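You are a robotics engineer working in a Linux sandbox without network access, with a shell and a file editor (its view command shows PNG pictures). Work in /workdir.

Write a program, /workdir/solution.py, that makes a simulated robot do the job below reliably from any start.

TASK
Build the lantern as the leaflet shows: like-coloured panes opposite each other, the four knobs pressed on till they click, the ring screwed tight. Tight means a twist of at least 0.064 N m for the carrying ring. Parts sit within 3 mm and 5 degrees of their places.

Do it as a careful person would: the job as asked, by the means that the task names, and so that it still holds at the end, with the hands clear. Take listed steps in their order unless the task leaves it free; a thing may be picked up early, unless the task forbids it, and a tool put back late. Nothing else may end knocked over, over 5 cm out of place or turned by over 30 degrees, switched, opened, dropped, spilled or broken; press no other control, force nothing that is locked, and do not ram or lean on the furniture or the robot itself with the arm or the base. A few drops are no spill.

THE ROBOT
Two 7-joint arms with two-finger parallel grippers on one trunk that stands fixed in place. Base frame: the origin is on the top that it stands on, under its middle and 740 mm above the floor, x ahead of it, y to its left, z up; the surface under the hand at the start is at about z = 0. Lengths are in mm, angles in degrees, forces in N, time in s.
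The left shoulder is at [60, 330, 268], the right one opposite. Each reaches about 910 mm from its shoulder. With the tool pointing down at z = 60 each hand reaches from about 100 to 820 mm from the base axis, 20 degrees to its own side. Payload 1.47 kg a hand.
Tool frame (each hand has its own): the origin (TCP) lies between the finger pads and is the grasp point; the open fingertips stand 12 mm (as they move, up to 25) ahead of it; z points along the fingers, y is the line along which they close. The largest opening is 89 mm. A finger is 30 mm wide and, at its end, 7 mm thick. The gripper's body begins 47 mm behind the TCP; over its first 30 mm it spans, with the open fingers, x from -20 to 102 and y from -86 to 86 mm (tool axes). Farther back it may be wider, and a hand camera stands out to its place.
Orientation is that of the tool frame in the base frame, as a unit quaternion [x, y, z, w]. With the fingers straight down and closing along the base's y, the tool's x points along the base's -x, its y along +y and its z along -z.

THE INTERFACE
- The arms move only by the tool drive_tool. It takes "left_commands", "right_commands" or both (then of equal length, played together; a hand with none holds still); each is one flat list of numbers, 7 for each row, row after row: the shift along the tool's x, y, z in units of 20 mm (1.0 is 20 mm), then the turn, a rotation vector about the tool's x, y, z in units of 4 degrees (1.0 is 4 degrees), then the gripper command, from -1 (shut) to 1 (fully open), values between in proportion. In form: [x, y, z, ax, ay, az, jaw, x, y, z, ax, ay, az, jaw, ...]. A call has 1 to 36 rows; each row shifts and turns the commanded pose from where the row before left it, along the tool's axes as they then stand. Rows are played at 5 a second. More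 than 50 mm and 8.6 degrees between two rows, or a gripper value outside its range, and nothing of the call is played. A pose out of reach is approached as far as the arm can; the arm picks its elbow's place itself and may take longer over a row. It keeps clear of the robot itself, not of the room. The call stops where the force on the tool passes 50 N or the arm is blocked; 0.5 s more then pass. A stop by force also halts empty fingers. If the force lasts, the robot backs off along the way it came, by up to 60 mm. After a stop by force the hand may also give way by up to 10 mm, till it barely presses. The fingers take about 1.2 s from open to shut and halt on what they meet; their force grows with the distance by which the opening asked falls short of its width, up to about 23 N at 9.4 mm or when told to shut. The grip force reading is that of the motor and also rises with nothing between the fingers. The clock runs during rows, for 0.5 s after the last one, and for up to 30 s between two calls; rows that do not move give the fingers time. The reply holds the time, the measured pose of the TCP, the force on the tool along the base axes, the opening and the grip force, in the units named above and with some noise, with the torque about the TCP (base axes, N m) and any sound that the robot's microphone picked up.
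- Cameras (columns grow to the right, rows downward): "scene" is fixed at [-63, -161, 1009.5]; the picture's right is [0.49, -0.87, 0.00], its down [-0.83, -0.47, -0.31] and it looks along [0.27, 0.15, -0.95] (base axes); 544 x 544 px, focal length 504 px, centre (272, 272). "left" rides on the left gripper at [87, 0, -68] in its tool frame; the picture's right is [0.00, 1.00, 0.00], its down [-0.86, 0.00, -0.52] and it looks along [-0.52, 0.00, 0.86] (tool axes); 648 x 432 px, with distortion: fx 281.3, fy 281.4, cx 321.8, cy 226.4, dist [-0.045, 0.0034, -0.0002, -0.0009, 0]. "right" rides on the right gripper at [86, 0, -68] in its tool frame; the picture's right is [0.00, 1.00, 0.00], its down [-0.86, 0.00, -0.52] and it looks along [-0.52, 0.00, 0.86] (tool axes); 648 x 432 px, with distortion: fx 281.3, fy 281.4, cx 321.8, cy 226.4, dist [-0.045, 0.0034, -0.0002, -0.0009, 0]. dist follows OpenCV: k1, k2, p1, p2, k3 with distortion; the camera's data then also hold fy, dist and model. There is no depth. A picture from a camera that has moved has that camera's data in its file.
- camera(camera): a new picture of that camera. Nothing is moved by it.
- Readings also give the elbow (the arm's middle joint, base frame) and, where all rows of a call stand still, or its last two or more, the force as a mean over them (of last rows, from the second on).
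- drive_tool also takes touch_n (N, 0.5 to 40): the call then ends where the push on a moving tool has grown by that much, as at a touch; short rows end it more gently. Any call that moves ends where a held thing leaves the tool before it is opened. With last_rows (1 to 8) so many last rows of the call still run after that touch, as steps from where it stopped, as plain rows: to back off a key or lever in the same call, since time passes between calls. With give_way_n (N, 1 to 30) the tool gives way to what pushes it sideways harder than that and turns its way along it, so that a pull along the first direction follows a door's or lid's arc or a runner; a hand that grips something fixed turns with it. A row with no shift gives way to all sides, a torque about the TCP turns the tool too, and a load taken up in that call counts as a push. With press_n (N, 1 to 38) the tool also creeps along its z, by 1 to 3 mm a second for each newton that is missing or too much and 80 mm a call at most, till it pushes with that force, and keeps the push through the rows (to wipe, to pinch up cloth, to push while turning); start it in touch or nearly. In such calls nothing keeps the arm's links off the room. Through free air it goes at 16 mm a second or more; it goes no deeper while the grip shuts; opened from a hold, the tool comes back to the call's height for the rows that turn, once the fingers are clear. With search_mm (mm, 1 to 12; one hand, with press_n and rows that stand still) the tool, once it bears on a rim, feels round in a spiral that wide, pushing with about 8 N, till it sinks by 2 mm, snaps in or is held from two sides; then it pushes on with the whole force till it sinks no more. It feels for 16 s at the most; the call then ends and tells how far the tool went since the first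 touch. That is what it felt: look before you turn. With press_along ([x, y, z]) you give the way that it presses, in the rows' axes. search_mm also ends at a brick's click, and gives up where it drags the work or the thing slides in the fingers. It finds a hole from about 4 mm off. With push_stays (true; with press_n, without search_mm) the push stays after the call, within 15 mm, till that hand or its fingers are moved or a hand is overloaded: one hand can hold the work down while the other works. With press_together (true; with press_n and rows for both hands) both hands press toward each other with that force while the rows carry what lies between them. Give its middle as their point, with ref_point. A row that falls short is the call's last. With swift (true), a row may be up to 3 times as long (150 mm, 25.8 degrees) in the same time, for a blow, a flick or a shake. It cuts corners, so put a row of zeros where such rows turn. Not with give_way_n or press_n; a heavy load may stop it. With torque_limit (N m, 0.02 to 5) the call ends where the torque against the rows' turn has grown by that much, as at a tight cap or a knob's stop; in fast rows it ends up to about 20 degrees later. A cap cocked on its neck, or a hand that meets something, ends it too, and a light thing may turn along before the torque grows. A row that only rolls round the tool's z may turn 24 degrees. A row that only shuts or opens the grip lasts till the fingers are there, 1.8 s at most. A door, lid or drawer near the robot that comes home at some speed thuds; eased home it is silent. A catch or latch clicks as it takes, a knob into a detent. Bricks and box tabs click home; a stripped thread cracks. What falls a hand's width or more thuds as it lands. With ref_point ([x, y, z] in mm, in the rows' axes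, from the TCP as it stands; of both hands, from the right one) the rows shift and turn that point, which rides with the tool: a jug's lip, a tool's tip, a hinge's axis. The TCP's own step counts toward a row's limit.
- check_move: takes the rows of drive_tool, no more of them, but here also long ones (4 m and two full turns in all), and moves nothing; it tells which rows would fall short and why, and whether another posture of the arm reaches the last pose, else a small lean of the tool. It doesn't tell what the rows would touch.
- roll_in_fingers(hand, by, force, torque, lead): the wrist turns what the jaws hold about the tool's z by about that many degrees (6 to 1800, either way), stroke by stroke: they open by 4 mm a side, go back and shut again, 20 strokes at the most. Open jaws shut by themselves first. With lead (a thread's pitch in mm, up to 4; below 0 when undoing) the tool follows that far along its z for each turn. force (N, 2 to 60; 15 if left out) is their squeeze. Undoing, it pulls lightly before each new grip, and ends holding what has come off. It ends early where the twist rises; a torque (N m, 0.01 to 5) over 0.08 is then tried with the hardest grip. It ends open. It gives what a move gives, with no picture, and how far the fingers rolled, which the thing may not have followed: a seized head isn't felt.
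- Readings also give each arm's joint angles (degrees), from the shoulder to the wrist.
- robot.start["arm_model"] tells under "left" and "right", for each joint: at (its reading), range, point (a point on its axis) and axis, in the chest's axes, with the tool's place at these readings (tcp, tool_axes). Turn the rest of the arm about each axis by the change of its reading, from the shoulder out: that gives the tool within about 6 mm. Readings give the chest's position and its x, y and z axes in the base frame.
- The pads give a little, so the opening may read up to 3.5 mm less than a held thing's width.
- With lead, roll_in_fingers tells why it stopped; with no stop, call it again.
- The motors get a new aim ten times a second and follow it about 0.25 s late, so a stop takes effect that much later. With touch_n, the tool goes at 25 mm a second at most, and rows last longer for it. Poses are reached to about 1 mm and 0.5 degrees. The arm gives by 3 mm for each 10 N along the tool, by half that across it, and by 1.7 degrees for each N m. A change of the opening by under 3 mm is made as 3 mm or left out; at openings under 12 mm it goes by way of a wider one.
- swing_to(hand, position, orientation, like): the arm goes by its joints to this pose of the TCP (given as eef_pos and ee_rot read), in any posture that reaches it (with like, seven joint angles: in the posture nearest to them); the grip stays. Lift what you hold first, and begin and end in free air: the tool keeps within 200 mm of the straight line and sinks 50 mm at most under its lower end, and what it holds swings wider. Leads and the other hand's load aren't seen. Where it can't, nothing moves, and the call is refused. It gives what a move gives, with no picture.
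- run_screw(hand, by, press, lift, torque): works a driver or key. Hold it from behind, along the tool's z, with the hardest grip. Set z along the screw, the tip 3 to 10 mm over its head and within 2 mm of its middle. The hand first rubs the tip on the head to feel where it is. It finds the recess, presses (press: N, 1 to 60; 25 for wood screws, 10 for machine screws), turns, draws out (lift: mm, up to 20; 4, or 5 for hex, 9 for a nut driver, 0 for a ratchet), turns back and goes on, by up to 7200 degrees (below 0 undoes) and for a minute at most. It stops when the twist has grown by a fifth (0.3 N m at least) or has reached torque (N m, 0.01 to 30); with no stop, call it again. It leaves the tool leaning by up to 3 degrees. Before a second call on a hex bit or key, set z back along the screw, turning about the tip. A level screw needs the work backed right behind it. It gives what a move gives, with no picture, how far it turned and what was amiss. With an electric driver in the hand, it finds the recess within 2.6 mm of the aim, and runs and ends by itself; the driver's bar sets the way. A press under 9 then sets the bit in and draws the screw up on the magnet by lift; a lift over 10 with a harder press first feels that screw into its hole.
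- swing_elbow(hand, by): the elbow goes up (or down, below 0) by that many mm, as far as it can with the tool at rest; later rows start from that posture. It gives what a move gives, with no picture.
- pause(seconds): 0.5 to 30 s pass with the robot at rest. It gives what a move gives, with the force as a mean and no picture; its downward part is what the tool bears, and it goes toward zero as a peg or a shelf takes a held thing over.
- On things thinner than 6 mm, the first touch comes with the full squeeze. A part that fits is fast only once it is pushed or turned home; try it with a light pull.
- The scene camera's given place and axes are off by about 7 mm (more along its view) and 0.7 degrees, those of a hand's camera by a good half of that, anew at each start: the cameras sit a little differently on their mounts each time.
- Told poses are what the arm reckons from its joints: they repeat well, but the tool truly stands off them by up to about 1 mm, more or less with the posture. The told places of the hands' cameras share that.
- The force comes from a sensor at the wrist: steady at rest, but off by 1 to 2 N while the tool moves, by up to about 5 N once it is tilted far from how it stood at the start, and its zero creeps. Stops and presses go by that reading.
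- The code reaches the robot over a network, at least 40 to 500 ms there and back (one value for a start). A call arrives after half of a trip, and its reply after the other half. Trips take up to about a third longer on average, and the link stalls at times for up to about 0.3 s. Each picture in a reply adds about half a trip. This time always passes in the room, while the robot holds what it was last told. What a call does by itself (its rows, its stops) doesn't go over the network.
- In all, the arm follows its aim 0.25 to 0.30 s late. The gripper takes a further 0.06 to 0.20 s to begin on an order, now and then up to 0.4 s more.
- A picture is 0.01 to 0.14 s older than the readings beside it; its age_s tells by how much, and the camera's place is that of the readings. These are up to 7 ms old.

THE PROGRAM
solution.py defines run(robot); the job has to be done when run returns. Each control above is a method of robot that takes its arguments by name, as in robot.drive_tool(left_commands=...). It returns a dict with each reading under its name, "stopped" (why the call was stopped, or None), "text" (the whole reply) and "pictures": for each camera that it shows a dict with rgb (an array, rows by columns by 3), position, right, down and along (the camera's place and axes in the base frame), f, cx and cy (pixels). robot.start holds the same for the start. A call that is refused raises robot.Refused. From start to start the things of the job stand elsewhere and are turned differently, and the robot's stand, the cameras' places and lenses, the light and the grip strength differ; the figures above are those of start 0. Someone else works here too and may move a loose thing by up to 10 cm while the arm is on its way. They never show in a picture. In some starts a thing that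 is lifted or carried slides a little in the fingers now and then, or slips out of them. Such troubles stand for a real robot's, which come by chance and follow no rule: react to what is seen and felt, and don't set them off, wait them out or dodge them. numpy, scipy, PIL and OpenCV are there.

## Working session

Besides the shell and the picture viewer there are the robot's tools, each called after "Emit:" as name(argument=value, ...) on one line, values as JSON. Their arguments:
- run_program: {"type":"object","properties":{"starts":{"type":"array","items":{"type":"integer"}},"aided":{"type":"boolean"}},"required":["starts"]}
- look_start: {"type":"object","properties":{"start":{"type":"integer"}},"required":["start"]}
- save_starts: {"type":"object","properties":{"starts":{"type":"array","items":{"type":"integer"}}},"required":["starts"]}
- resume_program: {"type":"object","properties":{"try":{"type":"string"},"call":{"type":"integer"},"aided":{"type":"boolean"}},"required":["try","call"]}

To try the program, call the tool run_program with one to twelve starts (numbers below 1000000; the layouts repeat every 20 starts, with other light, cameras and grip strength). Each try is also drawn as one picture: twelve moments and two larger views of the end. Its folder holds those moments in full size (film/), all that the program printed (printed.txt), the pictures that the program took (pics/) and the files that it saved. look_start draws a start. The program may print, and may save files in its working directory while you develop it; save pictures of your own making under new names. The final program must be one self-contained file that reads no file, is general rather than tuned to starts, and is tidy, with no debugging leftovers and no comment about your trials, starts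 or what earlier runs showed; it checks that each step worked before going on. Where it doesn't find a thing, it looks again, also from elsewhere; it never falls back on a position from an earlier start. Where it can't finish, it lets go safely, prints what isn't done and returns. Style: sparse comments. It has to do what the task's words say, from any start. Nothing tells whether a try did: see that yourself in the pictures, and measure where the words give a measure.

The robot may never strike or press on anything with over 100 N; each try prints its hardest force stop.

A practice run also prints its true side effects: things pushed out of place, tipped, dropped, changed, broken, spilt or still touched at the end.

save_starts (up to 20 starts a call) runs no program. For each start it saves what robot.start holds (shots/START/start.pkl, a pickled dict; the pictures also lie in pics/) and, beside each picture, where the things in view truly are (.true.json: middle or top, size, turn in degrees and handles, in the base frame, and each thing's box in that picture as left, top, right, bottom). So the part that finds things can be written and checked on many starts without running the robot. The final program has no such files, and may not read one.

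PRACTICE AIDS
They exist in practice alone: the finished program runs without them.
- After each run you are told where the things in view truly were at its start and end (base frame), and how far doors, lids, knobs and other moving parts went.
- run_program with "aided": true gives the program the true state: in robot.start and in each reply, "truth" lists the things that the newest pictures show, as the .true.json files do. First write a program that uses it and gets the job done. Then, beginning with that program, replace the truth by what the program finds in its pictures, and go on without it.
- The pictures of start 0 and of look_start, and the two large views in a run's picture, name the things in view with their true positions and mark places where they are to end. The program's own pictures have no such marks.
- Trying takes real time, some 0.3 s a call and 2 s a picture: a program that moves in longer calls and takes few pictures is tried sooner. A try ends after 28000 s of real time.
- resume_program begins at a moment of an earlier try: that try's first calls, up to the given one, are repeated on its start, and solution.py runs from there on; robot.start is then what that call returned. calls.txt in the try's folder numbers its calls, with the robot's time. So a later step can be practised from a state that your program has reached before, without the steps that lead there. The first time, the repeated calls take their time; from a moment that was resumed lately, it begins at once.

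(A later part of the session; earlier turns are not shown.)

```bash
cd /workdir && cat src/p3.py
```

```text
# ---------------------------------------------------------------- pictures

class Lens:
    """Corrections to the told place of a hand's camera."""

    def __init__(self):
        self.fix = np.zeros(6)
        self.offsets = []
        self.felt = np.array([-0.38, -0.25, 4.1])


def ramp(value, low, high):
    return np.clip((value - low) / (high - low), 0, 1)


class View:
    """One picture of a hand's camera."""

    def __init__(self, picture, lens, tcp, opening):
        self.rgb = picture['rgb']
        self.focal = np.array([picture['f'], picture.get('fy', picture['f'])], float)
        self.centre = np.array([picture['cx'], picture['cy']], float)
        self.dist = np.array(picture.get('dist', np.zeros(5)), float)
        told = shift(*picture['position'])
        axes = np.array([picture['right'], picture['down'], picture['along']]).T
        told[:3, :3] = Rotation.from_matrix(axes).as_matrix()
        self.told = told @ inverse(CAMERA)
        self.lens, self.opening = lens, opening
        lens.offsets.append(self.told[:3, 3] - tcp)
        self.classify()
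        self.place()

    @property
    def image(self):
        return cv2.GaussianBlur(self.rgb.astype(np.float32), (0, 0), 0.6)

    def map(self, material):
        return self.maps[material] / np.float32(64)

    def place(self, fix=None):
        fix = self.lens.fix if fix is None else fix
        self.tool = shift(*-np.median(self.lens.offsets, 0)) @ self.told
        pose = nudged(self.tool @ shift(*CAMERA[:3, 3]), fix)
        self.origin, self.axes = pose[:3, 3], pose[:3, :3] @ CAMERA[:3, :3]
        return self

    def classify(self):
        """Maps of the materials, with the felt's colour as the white balance."""
        image = self.image
        levels = np.log(image + 4)
        tone = np.dstack([levels[..., 0] - levels[..., 1], levels[..., 2] - levels[..., 1], levels[..., 1]])
        green = (tone[..., 0] < -0.22) & (tone[..., 1] > -0.45) & (tone[..., 2] > 3.2)
        if green.mean() > 0.08:
            self.lens.felt = np.median(tone[green], 0)
        red, blue, light = np.moveaxis(tone - self.lens.felt, 2, 0)
        ground = green | (np.abs(red - 0.58) < 0.05) & (np.abs(blue - 0.05) < 0.05)
        if ground.mean() > 0.03:
            light = light - np.median(light[ground])
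        felt, copper = ramp(red, 0.3, 0.16), ramp(red, 0.75, 0.9)
        grey = ramp(blue, 0.1, 0.2) * ramp(image[..., 1], 225, 190)
        gold = 0.6 * np.clip((0.63 - red - blue) / 0.21, -1, 1.3) + 0.4 * np.clip(light / 0.8, -0.3, 2)
        gold = np.maximum(gold, ramp(image[..., 1], 190, 225)) * (1 - felt) * (1 - copper) * (1 - grey)
        maps = {'felt': 2 * felt - 1, 'dark': 2 * ramp(light, -0.35, -0.75) - 1, 'red': red,
                'white': 2 * ramp(np.abs(red - 0.38) + np.abs(blue - 0.26), 0.2, 0.1) * ramp(light, 0.1, 0.4) - 1,
                'green': 2 * ramp(blue + 0.3 * red, -0.06, -0.2) * ramp(red, 0.45, 0.3) - 1,
                'gold': gold * ramp(light, -0.9, -0.3), 'copper': (2 * copper - 1) * ramp(light, -1.6, -1.0)}
        for outline in cv2.findContours((maps['copper'] > 0.3).astype(np.uint8), cv2.RETR_EXTERNAL, cv2.CHAIN_APPROX_SIMPLE)[0]:
            cv2.drawContours(maps['copper'], [outline], -1, 1, cv2.FILLED)
        maps['brass'] = 2 * ramp(maps['gold'], 0.2, 0.7) - 1
        self.maps = {name: (64 * values).round().clip(-127, 127).astype(np.int8) for name, values in maps.items()}

    def project(self, points):
        seen = (points - self.origin) @ self.axes
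        plane = seen[..., :2] / seen[..., 2:].clip(1)
        x, y = plane[..., :1], plane[..., 1:]
        r = (x * x + y * y).clip(0, 4)
        k1, k2, p1, p2, k3 = self.dist
        skew = np.concatenate([2 * p1 * x * y + p2 * (r + 2 * x * x), p1 * (r + 2 * y * y) + 2 * p2 * x * y], -1)
        return (plane * (1 + r * (k1 + r * (k2 + r * k3))) + skew) * self.focal + self.centre

    def rays(self, pixels):
        plane = ((np.asarray(pixels, float) - self.centre) / self.focal).reshape(-1, 1, 2)
        plane = cv2.undistortPoints(plane, np.eye(3), self.dist).reshape(-1, 2)
        return np.c_[plane, np.ones(len(plane))] @ self.axes.T

    def on_level(self, pixels, z):
        rays = self.rays(pixels)
        return self.origin + rays * (z - self.origin[2]) / rays[:, 2:].clip(None, -1e-3)

    def inside(self, pixels, margin=4):
        return ((pixels > margin) & (pixels < np.array(self.rgb.shape[1::-1]) - margin - 1)).all(-1)

    def sample(self, image, pixels):
        pixels = np.atleast_3d(pixels if pixels.ndim == 3 else pixels[None]).clip(-9, 9999).astype(np.float32)
        return cv2.remap(image, pixels, None, cv2.INTER_LINEAR)

    def shows(self, points, boxes):
        """Which of the points lie in the picture and behind neither the fingers nor a box."""
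        shown = self.inside(self.project(points), 8) & ((points - self.origin) @ self.axes[:, 2] > 30)
        for box in list(boxes) + self.fingers():
            shown &= ~box.hides(self.origin, points - self.origin, 0, 0.97)
        return shown

    def fingers(self):
        return gripper_boxes(self.tool, self.opening)[:6]

    def hidden(self, boxes, margin):
        """Which pixels show one of the boxes."""
        rows, columns = self.rgb.shape[:2]
        rays = self.rays(grid(np.arange(0.5, rows, 2), np.arange(0.5, columns, 2))[:, ::-1])
        rays /= length(rays)[:, None]
        mask = np.zeros(len(rays), np.uint8)
        for box in boxes:
            towards = box.pose[:3, 3] - self.origin
            near = (rays @ towards) ** 2 > towards @ towards - length(box.half + margin) ** 2
            mask[near] |= box.hides(self.origin, rays[near], margin)
        return cv2.resize(mask.reshape(-1, (columns + 1) // 2), (columns, rows), interpolation=cv2.INTER_NEAREST) > 0


# ---------------------------------------------------------------- fitting edges

def line(a, b, step=1.5, gap=0.0):
    """Points on an edge: each row holds a place and the edge's direction."""
    a, b = np.array(a, float), np.array(b, float)
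    way = (b - a) / length(b - a)
    places = a + span(gap, length(b - a) - gap, step)[:, None] * way
    return np.c_[places, np.tile(way, (len(places), 1))]


def rectangle(x, y, z, step, gap=1.5):
    corners = [(x[0], y[0], z), (x[1], y[0], z), (x[1], y[1], z), (x[0], y[1], z)]
    return np.vstack([line(a, b, step, gap) for a, b in zip(corners, corners[1:] + corners[:1])])


def upright(edges, y):
    """Level edges stood up in the plane at y."""
    return placed(shift(y=y) @ turn(x=90), edges)


def rim(radius, z, count, x=0.0, y=0.0):
    around = circle(1, 0, count)
    return np.c_[around * radius + (x, y, z), np.cross(UP, around)]


def placed(pose, edges):
    return np.c_[moved(pose, edges[:, :3]), edges[:, 3:] @ pose[:3, :3].T]


def finger_edges(opening):
    end, edges = fingertip(opening), []
    for side in (1, -1):
        inner, outer = side * (opening / 2 + 0.12), side * (opening / 2 + 6.97)
        edges += [line((15.07, inner + 2.9 * side, end - 1.73), (15.07, outer - side, end - 1.73), 0.6),
                  line((16, outer, end - 4), (16, outer, end - 11)),
                  line((11, inner, end - 1.41), (-10, inner, end - 1.41), 2.4),
                  line((-14.71, inner, end - 6), (-14.71, inner, end - 30), 2.7)]
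    return np.vstack(edges)


def normals(view, edges):
    pixels = view.project(edges[:, :3])
    way = view.project(edges[:, :3] + 0.2 * edges[:, 3:]) - pixels
    return pixels, way[:, ::-1] * (1, -1) / (length(way)[:, None] + 1e-9)


def find_edges(view, edges, reach):
    """The strongest step within reach of each edge point: its pixel, normal and weight."""
    pixels, across = normals(view, edges)
    steps = np.arange(-reach - 1, reach + 1.01, 0.5)
    profile = view.sample(view.image, pixels[:, None] + steps[None, :, None] * across[:, None])
    slope, steps = length(profile[:, 2:] - profile[:, :-2]), steps[1:-1]
    best = np.argmax((slope * np.exp(-0.5 * (steps / reach) ** 2))[:, 1:-1], 1) + 1
    a, b, c = (slope[np.arange(len(best)), best + k] for k in (-1, 0, 1))
    offset = steps[best] + 0.5 * np.clip(0.5 * (a - c) / np.minimum(a - 2 * b + c, -1e-3), -1, 1)
    good = view.inside(pixels, reach + 2) & (b > 5) & (b >= a) & (b >= c)
    return pixels + offset[:, None] * across, across, good * np.minimum(1, b / 15)


def fit_edges(views, model, guess, spread, reaches=(5, 3, 2, 2)):
    """Fits model(parameters, view) to the pictures; also gives the share of its edges that is matched."""
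    values, prior = np.array(guess, float), 1 / np.array(spread, float) ** 2
    for reach in reaches:
        found = [find_edges(view, model(values, view), reach) for view in views]
        trust = np.concatenate([weight for _, _, weight in found])

        def errors(trial):
            places = [view.project(model(trial, view)[:, :3]) for view in views]
            return np.concatenate([((at - seen) * across).sum(1) for at, (seen, across, _) in zip(places, found)])

        error = errors(values)
        slopes = np.array([errors(values + step) - error for step in np.eye(len(values)) * 0.01]) / 0.01
        change = np.zeros(len(values))
        for _ in range(6):
            weighted = slopes * trust / (1 + ((error + change @ slopes) * 4 / reach) ** 2)
            change = -np.linalg.solve(weighted @ slopes.T + np.diag(prior), weighted @ error + (values - guess) * prior)
        values = values + change
    return values, np.mean((np.abs(errors(values)) < 0.8) & (trust > 0.3))


def fit_pose(views, edges, pose, spread, reaches=(5, 3, 2, 2)):
    step, matched = fit_edges(views, lambda step, view: placed(nudged(pose, step), edges), np.zeros(6), spread, reaches)
    return nudged(pose, step), matched


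def edge_strength(view, edges, offsets, width, most):
    """For each offset, how strong the picture's steps are under the shifted edges."""
    image, across, strength = view.image, normals(view, edges)[1] * width, []
    for some in np.array_split(offsets, len(offsets) // 500 + 1):
        pixels = view.project(edges[None, :, :3] + some[:, None])
        slope = length(view.sample(image, pixels + across) - view.sample(image, pixels - across))
        strength.append((np.minimum(slope, most) * view.inside(pixels)).sum(1))
    return np.concatenate(strength)


def seek_pose(view, edges, pose, reach, spread, boxes=(), reaches=(4, 3, 2, 2)):
    """Fits the edges that the picture can show, after a search so far along each of the pose's axes."""
    edges = edges[view.shows(moved(pose, edges[:, :3]), boxes)]
    if len(edges) < 20:
        return pose, 0.0
    offsets = grid(*[span(-size, size, 0.6) for size in reach])
    pose = pose @ shift(*offsets[np.argmax(edge_strength(view, placed(pose, edges), offsets @ pose[:3, :3].T, 1, 40))])
    return fit_pose([view], edges, pose, spread, reaches)


def seek_bowl(view, pose, reach, leans):
    """Fits the burner's rim and as much of its floor as shows through the rim, from several starting leans."""
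    floor, fits = rim(14.85, 17, 70), []
    for x, y in leans:
        start = pose @ shift(z=28) @ turn(x, y) @ shift(z=-28)
        eye = moved(inverse(start), view.origin)
        crossing = floor[:, :2] + (eye[:2] - floor[:, :2]) * 15 / (eye[2] - 17)
        edges = np.vstack([rim(20.85, 32, 30), rim(19.35, 32, 30), floor[length(crossing) < 18]])
        fits.append(seek_pose(view, edges, start, reach, [2, 2, 2, 4, 4, 0.01], reaches=(3, 2, 1.5, 1.5)))
    return max(fits, key=lambda fit: fit[1])


PLINTH_HEIGHT = 38
PLINTH_EDGES = np.vstack([rectangle((-56.05, 56.05), (-56.05, 56.05), PLINTH_HEIGHT, 4)] + [
    rectangle((43 * i - 5.25, 43 * i + 5.25), (43 * j - 5.25, 43 * j + 5.25), PLINTH_HEIGHT, 1.5) for i, j in CORNERS])
ROOF_EDGES = np.vstack([rectangle((-56, 56), (-56, 56), 3, 4)] + [rim(3.9, 3, 14, 43 * i, 43 * j) for i, j in CORNERS])
POST_TOP_EDGES = np.vstack([rectangle((3.5 * i, 6.1 * i), (3.5 * j, 6.1 * j), 111.3, 0.7, 0.6) for i, j in CORNERS])
# Posts and panes are seen from their +x side.
POST_EDGES = np.vstack([POST_TOP_EDGES] + [edge for y in (1, -1) for edge in (
    line((7, 7 * y, 40), (7, 7 * y, 75), 5), line((7, 2.6 * y, 108), (7, 6.4 * y, 108), 0.4),
    line((7, 7 * y, 108), (6.1, 6.1 * y, 111.3), 0.7, 0.5), line((7, 2 * y, 108), (6.1, 3.5 * y, 111.3), 0.7, 0.5))])
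PANE_TOP_EDGES = np.vstack([line((-37, y, 93), (37, y, 93), 5) for y in (1.5, -1.5)]
                           + [line((x, -0.6, 93), (x, 0.6, 93), 0.15) for x in (39, -39)])

OVALS = np.vstack([rim(1, 0, 16)[np.arange(16) % 4 > 0] * np.tile((8.5, 11.3, 1), 2) + (20.67 * i, 46.5 + 27 * j, 0, 0, 0, 0)
                   for i, j in product((-1, 0, 1), repeat=2)])
PANE_FACE = upright(np.vstack([rectangle((-39, 39), (0, 93), 0, 4), rectangle((-31, 31), (6, 87), 0, 4), OVALS]), 1.4)
POST_FACE = np.vstack([line((-3.5, 4.6, 0.4), (3.5, 4.6, 0.4), 0.7)] + [edge for x in (1, -1) for edge in (
    line((7 * x, 7, 19), (7 * x, 7, 105), 5), line((2 * x, 7, 19), (2 * x, 7, 105), 7), line((0, 7, 16), (6.4 * x, 7, 16), 1),
    line((5 * x, 5, 3), (5 * x, 5, 13), 1), line((2.6 * x, 7, 108), (6.4 * x, 7, 108), 1), line((2.7 * x, 0, 114), (2.7 * x, 0, 119), 1))])


def seek_pane(view, pose):
    """How a pane has shifted and slid in the fingers, from its corners and the joint in its frame."""
    offsets, image = grid(span(-5, 5, 0.25), [0], span(-32, 3, 0.5)), view.image
    score = -offsets[:, 0] ** 2 / 12 - np.minimum(offsets[:, 2] ** 2 / 3, 1)
    for x, z, weight in ((39, 0, 1.5), (39, 93, 1.5), (31, 93, 1), (-39, 93, 0.7)):
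        pixels = view.project(moved(pose, offsets[:, None] + grid([x], span(-0.8, 0.8, 0.4), [z])))
        a, b, c = (view.sample(image, pixels + (0, row)).mean(1) for row in (-1.5, 0, 1.5))
        clarity = np.hypot(length(a - c), length(a - 2 * b + c)) * view.inside(pixels).all(1)
        score += weight * np.log1p(clarity.clip(0, 60) / 3)
    return pose @ shift(*offsets[np.argmax(score)])


def calibrate_on_fingers(lens, views):
    """Finds where the camera sits on its mount from the fingers' outline."""
    offsets = grid(*[span(-12, 12, 1)] * 3)
    score = 0
    for view in views:
        edges = placed(view.place(np.zeros(6)).tool, finger_edges(view.opening))
        score = score + edge_strength(view, edges, -offsets @ view.tool[:3, :3].T, 2, 30)

    def model(fix, view):
        return placed(view.place(fix).tool, finger_edges(view.opening))

    fits = []
    for _ in range(4):
        best = offsets[np.argmax(score)]
        score[length(offsets - best) < 4] = 0
        fits.append(fit_edges(views, model, [*best, 0, 0, 0], [5] * 3 + [0.5] * 3, (4, 3, 2, 2)))
    lens.fix, matched = max(fits, key=lambda fit: fit[1])
    for view in views:
        view.place()
    return matched


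def calibrate_on_plinth(lens, views, plinth):
    """Refines the camera's place and the plinth's pose together."""
    def model(values, view):
        view.place(values[6:])
        fingers = placed(view.tool, finger_edges(view.opening))
        return np.vstack([placed(nudged(plinth, values), PLINTH_EDGES), fingers])

    values, matched = fit_edges(views, model, [0] * 6 + list(lens.fix), [5, 5, 3, 1, 1, 3] + [3] * 3 + [1] * 3)
    lens.fix = values[6:]
    for view in views:
        view.place()
    return nudged(plinth, values), matched
```

```bash
cd /workdir && cat src/p4.py
```

```text
# ---------------------------------------------------------------- loose parts and their outlines

def lathe(profile):
    return [np.vstack([circle(r0, z0), circle(r1, z1)]) for (z0, r0), (z1, r1) in zip(profile, profile[1:])]


def brick(x, y, low, high):
    return grid((-x, x), (-y, y), (low, high))


def hoop(radius, tube, height):
    ball = np.vstack([circle(tube, 0, 8), circle(tube, 0, 8)[:, [0, 2, 1]], circle(tube, 0, 8)[:, [2, 0, 1]]])
    knots = circle(radius, 0, 12)[:, [0, 2, 1]] + (0, 0, height)
    return [np.vstack([a + ball, b + ball]) for a, b in zip(knots, np.roll(knots, 1, 0))]


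class Kind:
    """A sort of part.

    pieces: convex pieces of its outline; solids: (half x, half y, low, high, round) for keeping clear;
    lying: the tilt of its axis and the height of its middle where it lies flat;
    period: the turn about its axis after which it looks the same.
    """

    def __init__(self, name, material, pieces, solids, lying, period):
        self.name, self.material, self.solids, self.lying, self.period = name, material, solids, lying, period
        self.symmetric = period < 90
        self.points = np.vstack(pieces)
        self.cuts = np.cumsum([0] + [len(piece) for piece in pieces])
        self.half = np.ptp(self.points, axis=0) / 2
        self.middle = np.array([0, 0, self.half[2]])
        self.cloud = np.vstack([self.points] + [grid(span(-x, x, 14), span(-y, y, 14), span(low, high, 14))
                                                for x, y, low, high, rounded in solids if not rounded and x > 6])

    def pose(self, middle, direction, slope, roll=90):
        return flat(*middle, direction) @ turn(y=slope) @ turn(z=roll) @ shift(*-self.middle)


KNOB = Kind('knob', 'brass', lathe([(0, 7), (3, 7), (5.5, 5.6), (9, 8), (17, 8), (22, 4.2), (26, 0.8)]),
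            [(8, 8, 0, 20, True), (5, 5, 20, 26, True)], (87, 8), 20)
RING = Kind('ring', 'brass', lathe([(0, 9.5), (8, 9.3), (13, 7), (16, 4)]) + hoop(15, 3.1, 30),
            [(9.5, 9.5, 0, 16, True), (18, 3, 21, 39, False), (13, 3, 15, 48, False)], (99, 6.3), 180)
BURNER = Kind('burner', 'copper',
              lathe([(32, 2), (30, 21), (20, 20.3), (14.5, 17.8), (11, 14), (8.5, 11), (5, 15), (0, 14.7)]),
              [(16, 16, 0, 12, True), (21, 21, 12, 32, True)], (76, 18.5), 20)
POST = Kind('post', 'brass', [brick(5, 5, 0, 16), brick(7, 7, 16, 111)] + lathe([(111, 3), (124, 1.5)]),
            [(5, 5, 0, 16, False), (7, 7, 16, 111, False), (3, 3, 111, 124, True)], (90, 7), 90)
PANE = Kind('pane', 'brass', [brick(39, 1.5, 0, 93)], [(39, 1.5, 0, 93, False)], (90, 1.5), 180)
ROOF = Kind('roof', 'brass', [brick(56, 56, 0, 3)] + lathe([(3, 34), (18, 32), (38, 11), (54, 12), (65, 2.5)]),
            [(56, 56, 0, 3, False), (34, 34, 3, 26, True), (25, 25, 26, 37, True), (12, 12, 37, 54, True),
             (2.5, 2.5, 54, 65, True)], (0, 32.5), 90)
PLINTH = Kind('plinth', 'brass', [brick(64, 64, 0, 24), brick(56, 56, 24, 38)] + lathe([(38, 21), (43, 21)]),
              [(64, 64, 0, 24, False), (56, 56, 24, 38, False), (21, 21, 38, 43, True)], (0, 21.5), 90)
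LANTERN = Kind('lantern', 'brass', [brick(64, 64, 0, 197)],
               [(64, 64, 0, 24, False), (56, 56, 24, 162, False), (25, 25, 162, 197, True)], (0, 98), 90)
SMALL = (KNOB, RING, BURNER)


class Part:
    """state is one of racked, loose, held, fitted and lost."""

    def __init__(self, kind, pose, score=0.0, state='loose'):
        self.kind, self.pose, self.score, self.state = kind, pose, score, state
        self.home = pose
        self.leaning = self.inspected = self.handy = self.sought = self.red = False

    def lose(self, near):
        self.pose, self.state = near, 'lost'
        self.leaning = self.inspected = self.handy = self.sought = False

    @property
    def upright(self):
        return tilt(self.pose) < (40 if self.kind is BURNER else 12)

    @property
    def middle(self):
        return moved(self.pose, self.kind.middle)

    def boxes(self):
        return [Box(self.pose, (-x, x), (-y, y), (low, high), x * rounded) for x, y, low, high, rounded in self.kind.solids]


class Patch:
    """An enlarged cut of a material map, on which outlines are drawn and scored."""
    ZOOM = 3

    def __init__(self, view, kind, middle, values, room=16):
        self.view, self.kind = view, kind
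        scale = view.focal[0] / max(30, (middle - view.origin) @ view.axes[:, 2])
        self.area = (self.ZOOM * scale) ** -2
        size = int(min(200, (length(kind.half) + room) * scale))
        self.corner = np.round(view.project(middle)) - size
        warp = np.c_[np.eye(2) / self.ZOOM, self.corner]
        self.values = cv2.warpAffine(values, warp, (2 * size * self.ZOOM,) * 2,
                                     flags=cv2.INTER_LINEAR | cv2.WARP_INVERSE_MAP)

    def outline(self, pose):
        pixels = (self.view.project(moved(pose, self.kind.points)) - self.corner) * self.ZOOM
        pixels = (pixels.clip(-2000, 2000) * 16).astype(np.int32)
        mask = np.zeros(self.values.shape, np.uint8)
        # A standing burner's wall mirrors the ground: only its top counts.
        cuts = self.kind.cuts[:2] if self.kind is BURNER and pose[2, 2] > 0.95 else self.kind.cuts
        for first, last in zip(cuts, cuts[1:]):
            cv2.fillConvexPoly(mask, cv2.convexHull(pixels[first:last]), 1, cv2.LINE_8, 4)
        return mask

    def score(self, pose):
        mask = self.outline(pose)
        return cv2.mean(self.values, mask)[0] * cv2.countNonZero(mask) * self.area

    def slide(self, pose):
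        """The pose shifted, on its level, to where its outline fits best."""
        mask = self.outline(pose)
        x, y, width, height = cv2.boundingRect(mask)
        if not width:
            return pose, 0.0
        match = cv2.matchTemplate(self.values[::2, ::2].copy(),
                                  mask[y:y + height:2, x:x + width:2].astype(np.float32), cv2.TM_CCORR)
        _, best, _, at = cv2.minMaxLoc(match)
        middle = moved(pose, self.kind.middle)
        pixel = self.view.project(middle) + (2 * np.array(at) - (x, y)) / self.ZOOM
        return shift(*(self.view.on_level(pixel, middle[2])[0] - middle)) @ pose, 4 * best * self.area

    def fill(self, pose):
        """How wholly the outline is filled with the material where it can be seen, up to 1."""
        mask = self.outline(pose)
        return cv2.mean(self.values, mask)[0] / max(0.35, cv2.mean(np.abs(self.values), mask)[0])

    def contrast(self, pose):
        """How much more of the material lies inside the outline than around it, from 0 to 2."""
        mask = self.outline(pose)
        width = 2 * int(3 / np.sqrt(self.area)) + 1
        around = cv2.dilate(mask, np.ones((width, width), np.uint8)) - mask
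        return cv2.mean(self.values, mask)[0] - cv2.mean(self.values, around)[0]


def fit_outline(patches, posed, count, stiffness=0.0):
    """The pose posed(step) whose outline fits best; a unit step should move it by about a millimetre."""
    def misfit(step):
        return np.sum(stiffness * step ** 2) - np.mean([patch.score(posed(step)) for patch in patches])

    best = np.zeros(count)
    for size in (2.0, 0.8):
        simplex = best + np.vstack([np.zeros(count), np.eye(count) * size])
        found = minimize(misfit, best, method='Nelder-Mead',
                         options={'initial_simplex': simplex, 'xatol': size / 10, 'fatol': 1, 'maxfev': 40 * count})
        best = found.x
    return Part(patches[0].kind, posed(best), -found.fun)


def refine(patches, pose, free):
    """Fits the outline: on its level only, or free in all directions."""
    kind = patches[0].kind
    middle = moved(pose, kind.middle)
    swing = np.degrees(1 / kind.half[2])
    level_axis = turn(z=heading(pose[:3, 2]))[:3, 1]

    def posed(step):
        x, y, yaw, z, lean, roll = np.r_[step, np.zeros(6 - len(step))]
        about = flat(x, y, z, yaw * swing) @ turn(*level_axis * lean * swing)
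        return shift(*middle) @ about @ shift(*-middle) @ pose @ turn(z=6 * roll)

    return fit_outline(patches, posed, (5 if kind.symmetric else 6) if free else 3)


def hunt(fields, kind, places):
    """The pose at which a post or a pane best explains each picture's maps of brass and glass, by a random search."""
    rng = np.random.default_rng(len(places))
    if kind is POST:
        sketch = grid([0], [0], span(-58, 58, 5))
    else:
        sketch = np.vstack([upright(rectangle((-35, 35), (-43.5, 43.5), 0, 12), 0)[:, :3], grid(span(-26, 26, 13), [0], span(-35, 35, 12))])
    layers = ((kind is PANE) & (np.abs(sketch) < (30, 1, 40)).all(1)).astype(int)

    def values(points, blur):
        return [view.sample(cv2.GaussianBlur(field, (0, 0), blur), view.project(points)) for view, field in fields.items()]

    def scores(middles, turns, blur):
        points, total = sketch @ turns.transpose(0, 2, 1) + middles[:, None], 0
        for view, seen in zip(fields, values(points, blur)):
            rays = np.einsum('ni,nij->nj', middles - view.origin, turns)
            area = (length(rays[:, :2]) if kind is POST else np.abs(rays[:, 1])) / length(rays)
            total = total + (0.3 + 0.7 * area) * seen[:, np.arange(len(layers)), layers].mean(1)
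        return total - 0.1 * (kind.half[1] - 2 - points[..., 2].min(1)).clip(0)

    density = np.sum(values(places[:len(places) // 100 * 100].reshape(-1, 100, 3), 3), 0)[..., layers[-1]].ravel() ** 6.0 + 1e-9
    middles = places[rng.choice(len(density), 20000, p=density.astype(float) / density.sum(dtype=float))]
    turns = Rotation.random(len(middles), rng).as_matrix()
    best = np.argsort(-scores(middles, turns, 4))
    for size, count in zip(np.geomspace(9, 1.2, 18), np.geomspace(200, 12, 18).astype(int)):
        tries = 3000 // count
        parents, sizes = np.repeat(best[:count], tries), np.tile(np.linspace(0, 1.3 * size, tries), count)
        steps = rng.normal(size=(len(parents), 6)) * sizes[:, None] * ((0.6, 0.6, 2, 1, 1, 0) if kind is POST else 1)
        middles = middles[parents] + np.einsum('nij,nj->ni', turns[parents], steps[:, :3])
        turns = turns[parents] @ Rotation.from_rotvec(steps[:, 3:], degrees=True).as_matrix()
        score = scores(middles, turns, max(3 if kind is POST else 1.5, 0.45 * size)).reshape(count, tries)
        best = (np.arange(count) * tries + score.argmax(1))[np.argsort(-score.max(1))]
    pose = shift(*middles[best[0]])
    pose[:3, :3] = turns[best[0]]
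    return pose @ shift(*-kind.middle)


def facing_edges(view, kind, pose, boxes):
    """The edges of a post or a pane that a picture shows."""
    eye = moved(inverse(pose), view.origin) - kind.middle
    edges = [placed(turn(z=yaw), POST_FACE if kind is POST else PANE_FACE) for yaw in range(0, 360, kind.period)
             if eye @ turn(z=yaw)[:3, 1] > 0.25 * length(eye)]
    edges = np.vstack([np.zeros((0, 6))] + edges + [POST_TOP_EDGES] * int(kind is POST and eye[2] > 0.7 * length(eye)))
    return edges[view.shows(moved(pose, edges[:, :3]), boxes)]


def fit_faces(views, kind, pose, boxes, spread):
    """Fits a post or a pane to the pictures, turning it about its middle; also gives the share of edges matched."""
    edges = {view: facing_edges(view, kind, pose, boxes) for view in views}
    views = [view for view in views if len(edges[view]) > 30]
    if not views:
        return pose, 0.0

    def posed(step):
        return nudged(pose @ shift(*kind.middle), step) @ shift(*-kind.middle)

    step, matched = fit_edges(views, lambda step, view: placed(posed(step), edges[view]), np.zeros(6), spread, (4, 3, 2, 2))
    return posed(step), matched


def fit_long(views, kind, pose, boxes):
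    """As fit_faces, from a rough pose in which a post may be rolled or the wrong way round."""
    starts = [pose]
    if kind is POST:
        ends = [pose @ shift(z=62 + slide) @ turn(x=flip) @ shift(z=-62) for flip in (0, 180) for slide in (-3, 3)]
        starts = [end @ turn(z=roll) for end in ends for roll in range(0, 90, 18)]
    return max((fit_faces(views, kind, start, boxes, [3, 3, 4, 3, 3, 8]) for start in starts), key=lambda fit: fit[1])


def guesses(patch, place, level, leaning):
    """Poses of a part near a place, the best fitting first: lying or standing, or else leaning on something."""
    kind = patch.kind
    slope, height = kind.lying
    if not leaning:
        rests = [(slope, 0, height, 360), (0, 0, kind.half[2], kind.period)] + [(134, 0, 10.5, 360)] * (kind is KNOB)
    elif kind.symmetric:
        rests = [(slope + lean, 0, height + 2, 360) for lean in (22, -22)]
    else:
        rests = [(slope + lean, roll, height + 7, 360) for lean, roll in ((20, -30), (20, 30), (10, -55), (10, 55), (-20, 0))]
    poses = [kind.pose((*place[:2], level + height), direction, slope, 90 + roll)
             for slope, roll, height, most in rests for direction in range(0, most, 20)]
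    return sorted((Part(kind, *patch.slide(pose)) for pose in poses), key=lambda part: -part.score)
```

```bash
cd /workdir && cat src/p5.py
```

```text
# ---------------------------------------------------------------- the table and what stands on it

FELT = 12
FELT_EDGES = rectangle((-114, 114), (-354, 354), FELT, 8)
POST_HOLES = [shift(70, 170 + 50 * i, 16) for i in range(4)]
PANE_SLOTS = [shift(40, -163 - 50 * i, 16.3) for i in range(4)]
ROOF_REST = shift(-50, 250, 20)
PEGS = [(85, -85)] + [(-63, -150 - 50 * i) for i in range(4)]
LEAFLET_LEAN = turn(y=28.7)
LEAFLET_EDGES = placed(LEAFLET_LEAN, np.vstack(
    [line((0, -210, 1), (0, 210, 1), 8)] + [line((0, y, 1), (0, y, 200), 8) for y in (-210, 210)]))
COUNTS = {BURNER: 1, KNOB: 4, RING: 1}
WORK_AREA = (40, 680), (-620, 680)


def from_above(views, material, z, step, boxes=()):
    """A material's map on one level: the mean over the pictures that show each place."""
    x, y = (np.arange(*limits, step) for limits in WORK_AREA)
    points = grid(x, y, [z]).reshape(len(x), len(y), 3)
    total, count = 0, 0
    for view in views:
        pixels = view.project(points)
        shown = view.inside(pixels) & (view.sample(view.map('dark'), pixels) < 0.5)
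        total = total + shown * view.sample(view.map(material), pixels)
        count = count + shown
    values = total / np.maximum(count, 1)
    for box in boxes:
        values[box.distance(points) < 0] = -1
    return values.astype(np.float32), points


def best_match(values, points, shape, radius, yaws):
    """The flat pose at which the weights shape(x, y) agree best with the map, and how well, up to 1."""
    step = points[1, 0, 0] - points[0, 0, 0]
    side = np.arange(-(radius // step), radius // step + 1) * step
    best = -np.inf, None
    for yaw in yaws:
        weights = shape(*moved(turn(z=-yaw), grid(side, side, [0])).T[:2]).reshape(len(side), -1).astype(np.float32)
        match = cv2.filter2D(values, -1, weights / np.abs(weights).sum(), borderType=cv2.BORDER_CONSTANT)
        at = np.unravel_index(np.argmax(match), match.shape)
        if match[at] > best[0]:
            best = match[at], flat(*points[at][:2], 0, yaw)
    return best[1], best[0]


def framed(half_x, half_y, band):
    def shape(x, y):
        out = np.maximum(np.abs(x) - half_x, np.abs(y) - half_y)
        return (out < 0) * 1.0 - (out >= 0) * (out < band)
    return shape


def find_tray(views):
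    pose, match = best_match(*from_above(views, 'felt', FELT, 4), framed(114, 354, 20), 400, range(-16, 17))
    pose, matched = fit_pose(views, FELT_EDGES, pose, [6, 6, 0.01, 0.01, 0.01, 1], (4, 3, 2, 2))
    if match < 0.2 or matched < 0.08:
        raise Failed('the tray is not seen')
    return pose


def find_leaflet(views):
    def front(x, y):
        return (np.abs(y) < 210) * (np.abs(x) < 14) * np.sign(x) - (np.abs(np.abs(y) - 220) < 10) * (np.abs(x - 5) < 5)

    pose, match = best_match(*from_above(views, 'white', 0, 3), front, 240, range(-24, 25))
    if match < 0.3:
        return None
    return fit_pose(views, LEAFLET_EDGES, pose, [5, 15, 0.01, 0.01, 0.01, 2], (10, 6, 4, 2))[0]


def four_holes(view, place):
    """The flat pose near a place at which one picture shows dark holes at the four corners, and how clearly."""
    side = span(-100, 100, 1)
    points = (grid(side, side, [0]) + place).reshape(len(side), len(side), 3)
    pixels = view.project(points)
    light = np.log(view.sample(view.image, pixels)[..., 1] + 4)
    holes = cv2.morphologyEx(light, cv2.MORPH_BLACKHAT, np.ones((15, 15), np.uint8)).clip(0, 0.5) * view.inside(pixels)
    holes = cv2.GaussianBlur(holes.astype(np.float32), (0, 0), 2.5)
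    best = 0, np.eye(4)
    for yaw in np.arange(0, 90, 1.5):
        corners = np.round(moved(turn(z=yaw), [(43 * i, 43 * j, 0) for i, j in CORNERS])).astype(int)
        match = np.sort([holes[65 + x:136 + x, 65 + y:136 + y] for x, y, _ in corners], 0)[:3].mean(0)
        x, y = np.unravel_index(np.argmax(match), match.shape)
        if match[x, y] > best[0]:
            best = match[x, y], flat(*points[65 + x, 65 + y], yaw)
    return best[1], best[0]


def fit_plate(views, place, edges, height):
    """Fits the plinth's or the roof's top plate, which may lie tilted over the tray's edge."""
    fits = []
    for view in views:
        pose, clarity = four_holes(view, place)
        if clarity > 0.08:
            ray = (pose[:3, 3] - view.origin) / (view.origin[2] - place[2])
            for drop in (0, 6, 12, 18):
                start = raised(shift(*ray * drop) @ pose, -height)
                start = fit_pose([view], edges, start, [4, 4, 3, 5, 5, 2], (4, 3, 2))[0]
                fits.append(fit_pose(views, edges, start, [3, 3, 4, 3, 3, 2], (4, 3, 2, 2)))
    return max(fits, key=lambda fit: fit[1], default=(None, 0))


class Scene:
    """What is known of the table: the tray, the leaflet and every part."""

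    def __init__(self, bases):
        self.tray = self.leaflet = None
        self.parts, self.berth = [], (100, 195)
        self.stand = [cylinder(np.eye(4), 62, 0, 230), cylinder(shift(-20), 60, 0, 1100)]
        self.bases = [cylinder(shift(*base[:2]), 72, 0, 335) for base in bases]

    def of(self, kind, *states):
        return [part for part in self.parts if part.kind is kind and (not states or part.state in states)]

    def small_parts(self):
        return [part for kind in SMALL for part in self.of(kind, 'loose')]

    def standing(self, without=()):
        return [part for part in self.parts if part.state not in ('held', 'lost') and part not in without]

    def backdrop(self):
        return [] if self.leaflet is None else [Box(self.leaflet @ LEAFLET_LEAN, (0, 150), (-210, 210), (0, 302))]

    def furniture(self):
        boxes = self.stand + self.bases + self.backdrop()
        if self.tray is not None:
            boxes += [Box(self.tray, (-5, 85), (-335, -141), (0, 32)), Box(self.tray, (55, 85), (149, 346), (0, 32))]
            boxes += [Box(self.tray, (-100, 0), (y - 5, y + 5), (0, 20)) for y in (225, 275)]
            boxes += [cylinder(self.tray @ shift(*peg), 2.5, 0, 24) for peg in PEGS]
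        return boxes

    def ground(self):
        tray = [] if self.tray is None else [Box(self.tray, (-120, 120), (-360, 360), (-20, FELT))]
        return tray + [block(np.eye(4), 2000, -500, 0)]

    def things(self, without=()):
        return self.furniture() + [box for part in self.standing(without) for box in part.boxes()]

    def other_arm(self, hand):
        return [cylinder(shift(*hand.base[:2] * (1, -1)), *self.berth, 340)] if hand else []

    def obstacles(self, without=(), hand=None):
        return self.ground() + self.things(without) + self.other_arm(hand)

    def arm_room(self, hand, joints):
        """By how much the forearm and wrist stay clear in these postures; the robot itself may be passed more closely."""
        middles, radii = hand.arm.balls(joints)
        others = [box for box in self.ground() + self.things() if box not in self.stand + self.bases]
        return min(clearance(middles, radii, others, 10), clearance(middles, radii * 0 + 45, self.stand + self.other_arm(hand), 10))

    def later(self, kind, site):
        """The scene as it will be when a small part's turn has come, with a wide berth round the other arm."""
        later = copy(self)
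        later.berth = 122, 0
        if kind is BURNER:
            later.parts = self.standing(self.of(PLINTH)) + [Part(PLINTH, site)]
        else:
            later.parts = self.of(KNOB, 'loose') + self.of(RING, 'loose') + [Part(LANTERN, site)]
        return later

    def height(self):
        return max([140] + [moved(part.pose, part.kind.points)[:, 2].max() for part in self.standing()])

    def from_edge(self, place):
        """How far a place lies outside the tray's edge; below 0 on the tray."""
        x, y, _ = np.abs(moved(inverse(self.tray), place))
        return max(x - 120, y - 360)

    def level(self, place):
        return FELT if self.from_edge(place) < 0 else 0

    def stock_racks(self):
        for kind, places in ((POST, POST_HOLES), (PANE, PANE_SLOTS), (ROOF, [ROOF_REST])):
            self.parts += [Part(kind, self.tray @ place, state='racked') for place in places]

    def find_plate(self, views, kind):
        """The pose of the plinth or the roof, or None."""
        edges, height = (PLINTH_EDGES, PLINTH_HEIGHT) if kind is PLINTH else (ROOF_EDGES, 3)
        others = [block(part.pose, 75, -100, 100) for part in self.standing(self.of(kind)) if part.kind in (PLINTH, ROOF)]
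        values, points = from_above(views, 'brass', FELT + height, 2, others + self.furniture() * (kind is PLINTH))
        pose, match = best_match(values, points, framed(57, 57, 24), 116, range(0, 90, 6))
        place = pose[:3, 3] + UP * (FELT + height + 8 * (kind is ROOF))
        pose, matched = fit_plate(self.best_views(views, place, self.of(kind))[:3], place, edges, height)
        log(kind.name, match, matched, pose is not None and ps(pose))  #D
        return pose if match > 0.3 and matched > 0.3 else None

    def best_views(self, views, place, without=()):
        """The pictures that show a place, those from the most nearly above and most freely first."""
        around, boxes = np.vstack([circle(10, 4, 6), circle(22, 4, 6)]) + place, self.things(without)
        seen = [(view.shows(around, boxes).mean(), view) for view in views]
        rank = [(length(view.origin - place) / share ** 2, view) for share, view in seen if share > 0.4]
        return [view for _, view in sorted(rank, key=lambda entry: entry[0])]

    def evidence(self, view, without=()):
        """Maps of where a picture shows loose brass or copper; 0 where a known thing is in the way."""
        known = self.bases + self.backdrop() + [box for part in self.standing(without) for box in part.boxes()]
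        shown = ~view.hidden(known, 2.5) & ~view.hidden(view.fingers(), 0)
        border = view.hidden([Box(self.tray, (x, x), (-357, 357), (11, 11)) for x in (-117, 117)]
                             + [Box(self.tray, (-117, 117), (y, y), (11, 11)) for y in (-357, 357)], 3.5)
        brass = np.where(border, ramp(view.map('gold'), 0.6, 1.0) - 0.4, view.map('brass'))
        return {'brass': brass * shown, 'copper': view.map('copper') * shown, 'green': view.map('green') * shown}

    def find_small(self, views, without=()):
        """The small parts in the pictures that are not yet known, the clearest first."""
        maps = {view: self.evidence(view, without) for view in views}
        found = []
        for material in ('copper', 'brass'):
            tried = []
            for place in spots({view: maps[view][material] for view in views}):
                pair = self.best_views(views, place, without)[:2]
                if (not pair or any(length(place - other) < 12 for other in tried)
                        or any(box.distance(place) < 5 for part in found for box in part.boxes())):
                    continue
                tried.append(place)
                best = None
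                for kind in (KNOB, RING) if material == 'brass' else (BURNER,):
                    patches = [Patch(view, kind, place, maps[view][material], 12 + kind.half.max()) for view in pair]
                    part = self.identify(patches, place)
                    if part is not None and (best is None or part.score > 1.3 * best.score):
                        best = part
                found += [best] if best else []
        return distinct(found)

    def traces(self, view, part):
        """Maps of the brass and the glass that a picture may show of a post or a pane, from 0 to 1."""
        maps = self.evidence(view, [part])
        plates = [plate for plate in self.standing() if plate.kind in (PLINTH, ROOF)]
        tops = [block(plate.pose, 53, *[3 if plate.kind is ROOF else PLINTH_HEIGHT] * 2) for plate in plates]
        on_top = view.hidden(tops, 0) & ~view.hidden(self.things(plates + [part])[len(self.furniture()):] + view.fingers(), 2)
        ridges = ramp(np.abs(cv2.Laplacian(np.log(view.image[..., 1] + 4), -1, ksize=3)), 0.05, 0.3)
        brass = np.where(on_top, 2 * ramp(cv2.GaussianBlur(ridges, (0, 0), 2), 0.2, 0.6) - 1, maps['brass'])
        glass = cv2.morphologyEx(maps['copper' if part.red else 'green'], cv2.MORPH_CLOSE, np.ones((5, 5), np.uint8))
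        return np.interp(np.dstack([brass, glass]), (-1, 0, 1), (0, 0.15, 1)).astype(np.float32)

    def find_long(self, views, part, place):
        """The pose of a fallen post or pane, or None; it is sought around a place, if one is given."""
        limits = WORK_AREA if place is None else [(at - 200, at + 200) for at in place[:2]]
        places = grid(*[span(*limit, 5) for limit in limits], span(4, 104, 10))
        pose = hunt({view: self.traces(view, part) for view in views}, part.kind, places)
        views = sorted(views, key=lambda view: length(view.origin - moved(pose, part.kind.middle)))[:3]
        pose, matched = fit_long(views, part.kind, pose, self.things([part]))
        log('  found', part.kind.name, ps(pose), 'matched %.2f' % matched)  #D
        # A pane looks the same either way up; its foot is taken to be the end that is nearer to where it fell.
        other = pose @ shift(z=93) @ turn(x=180)
        if part.kind is PANE and (tilt(other) < 45 or tilt(pose) > 45 and length((other - part.pose)[:2, 3]) < length((pose - part.pose)[:2, 3])):
            pose = other
        return pose if matched > 0.3 else None

    def take_stock(self, views):
        """Gives the small parts that are lost or not yet known the places where the pictures show them."""
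        found = self.find_small(views)
        for kind, count in COUNTS.items():
            self.parts += [Part(kind, None, state='lost') for _ in range(count - len(self.of(kind)))]
            for part, seen in zip(self.of(kind, 'lost'), [part for part in found if part.kind is kind]):
                part.pose, part.leaning, part.state = seen.pose, seen.leaning, 'loose'
                tlog(views, part)  #D

    def tell_colours(self, views):
        """Marks the two redder panes as red."""
        def redness(pane):
            points, boxes = moved(pane.pose, grid(span(-26, 26, 3), [0], span(30, 82, 3))), self.things([pane])
            values = [view.sample(view.map('red'), view.project(points))[0][view.shows(points, boxes)] for view in views
                      if abs(moved(inverse(pane.pose), view.origin)[1]) > 60]
            if not sum(map(len, values)):
                raise Failed('a pane is not seen')
            log('  redness', np.mean(np.concatenate(values)))  #D
            return np.mean(np.concatenate(values))

        for pane in sorted(self.of(PANE), key=redness)[2:]:
            pane.red = True

    def identify(self, patches, place):
        """The part as the patches show it, or None."""
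        kind = patches[0].kind
        near_edge = abs(self.from_edge(place)) < 14 + 2 * kind.half.max()
        levels = (0, FELT) if near_edge else (self.level(place),)
        fits = [refine(patches, guess.pose, False) for level in levels for guess in guesses(patches[0], place, level, False)[:2]]
        part = max(fits, key=lambda fit: fit.score)
        if min(patch.fill(part.pose) for patch in patches) < 0.15 * (not near_edge):
            return None
        floor = self.level(part.middle)
        sunk = abs(moved(part.pose, kind.points)[:, 2].min() - floor) > 3
        starts = [part] + guesses(patches[0], place, 0 if near_edge else floor, True)[:3]
        free = max((refine(patches, start.pose, True) for start in starts), key=lambda fit: fit.score)
        flat_score = part.score  #D
        if len(patches) > 1 and (sunk or free.score > 1.1 * part.score):
            part, part.leaning = free, True
        fill, contrast = np.mean([(patch.fill(part.pose), patch.contrast(part.pose)) for patch in patches], 0)
        log('  ident', kind.name, part.middle, ps(part.pose)[-20:], 'lean', part.leaning, '%.0f/%.0f fill %.2f con %.2f' % (flat_score, free.score, fill, contrast))  #D
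        filled = fill > (0.2 if kind is BURNER else 0.5)
        return part if filled and contrast > 0.8 and -4 < part.middle[2] - floor < 45 else None


def spots(maps):
    """Places where the pictures agree that the material lies on the table or the tray, the strongest first."""
    x, y = (np.arange(*limits, 2) for limits in WORK_AREA)
    best = np.full((len(x), len(y)), -1.0)
    heights = np.zeros(best.shape)
    for z in (8, 20, 30):
        points = grid(x, y, [z]).reshape(len(x), len(y), 3)
        total, count = 0, 0.3
        for view, values in maps.items():
            pixels = view.project(points)
            weight = view.inside(pixels) * (view.origin[2] / length(points - view.origin)) ** 6
            seen = view.sample(values, pixels)
            total, count = total + weight * seen, count + weight * np.abs(seen)
        blobs = cv2.GaussianBlur(total / count, (0, 0), 2)
        heights[blobs > best] = z
        best = np.maximum(best, blobs)
    found = []
    while best.max() > 0.1 and len(found) < 40:
        i, j = np.unravel_index(np.argmax(best), best.shape)
        found.append(np.array([x[i], y[j], heights[i, j]]))
        cv2.circle(best, (int(j), int(i)), 7, -1, -1)
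    return found


def distinct(parts):
    """The best of each group of sightings that overlap."""
    kept = []
    for part in sorted(parts, key=lambda part: -part.score):
        if all(min(box.distance(part.middle) for box in other.boxes()) > 4 for other in kept):
            kept.append(part)
    return kept
```

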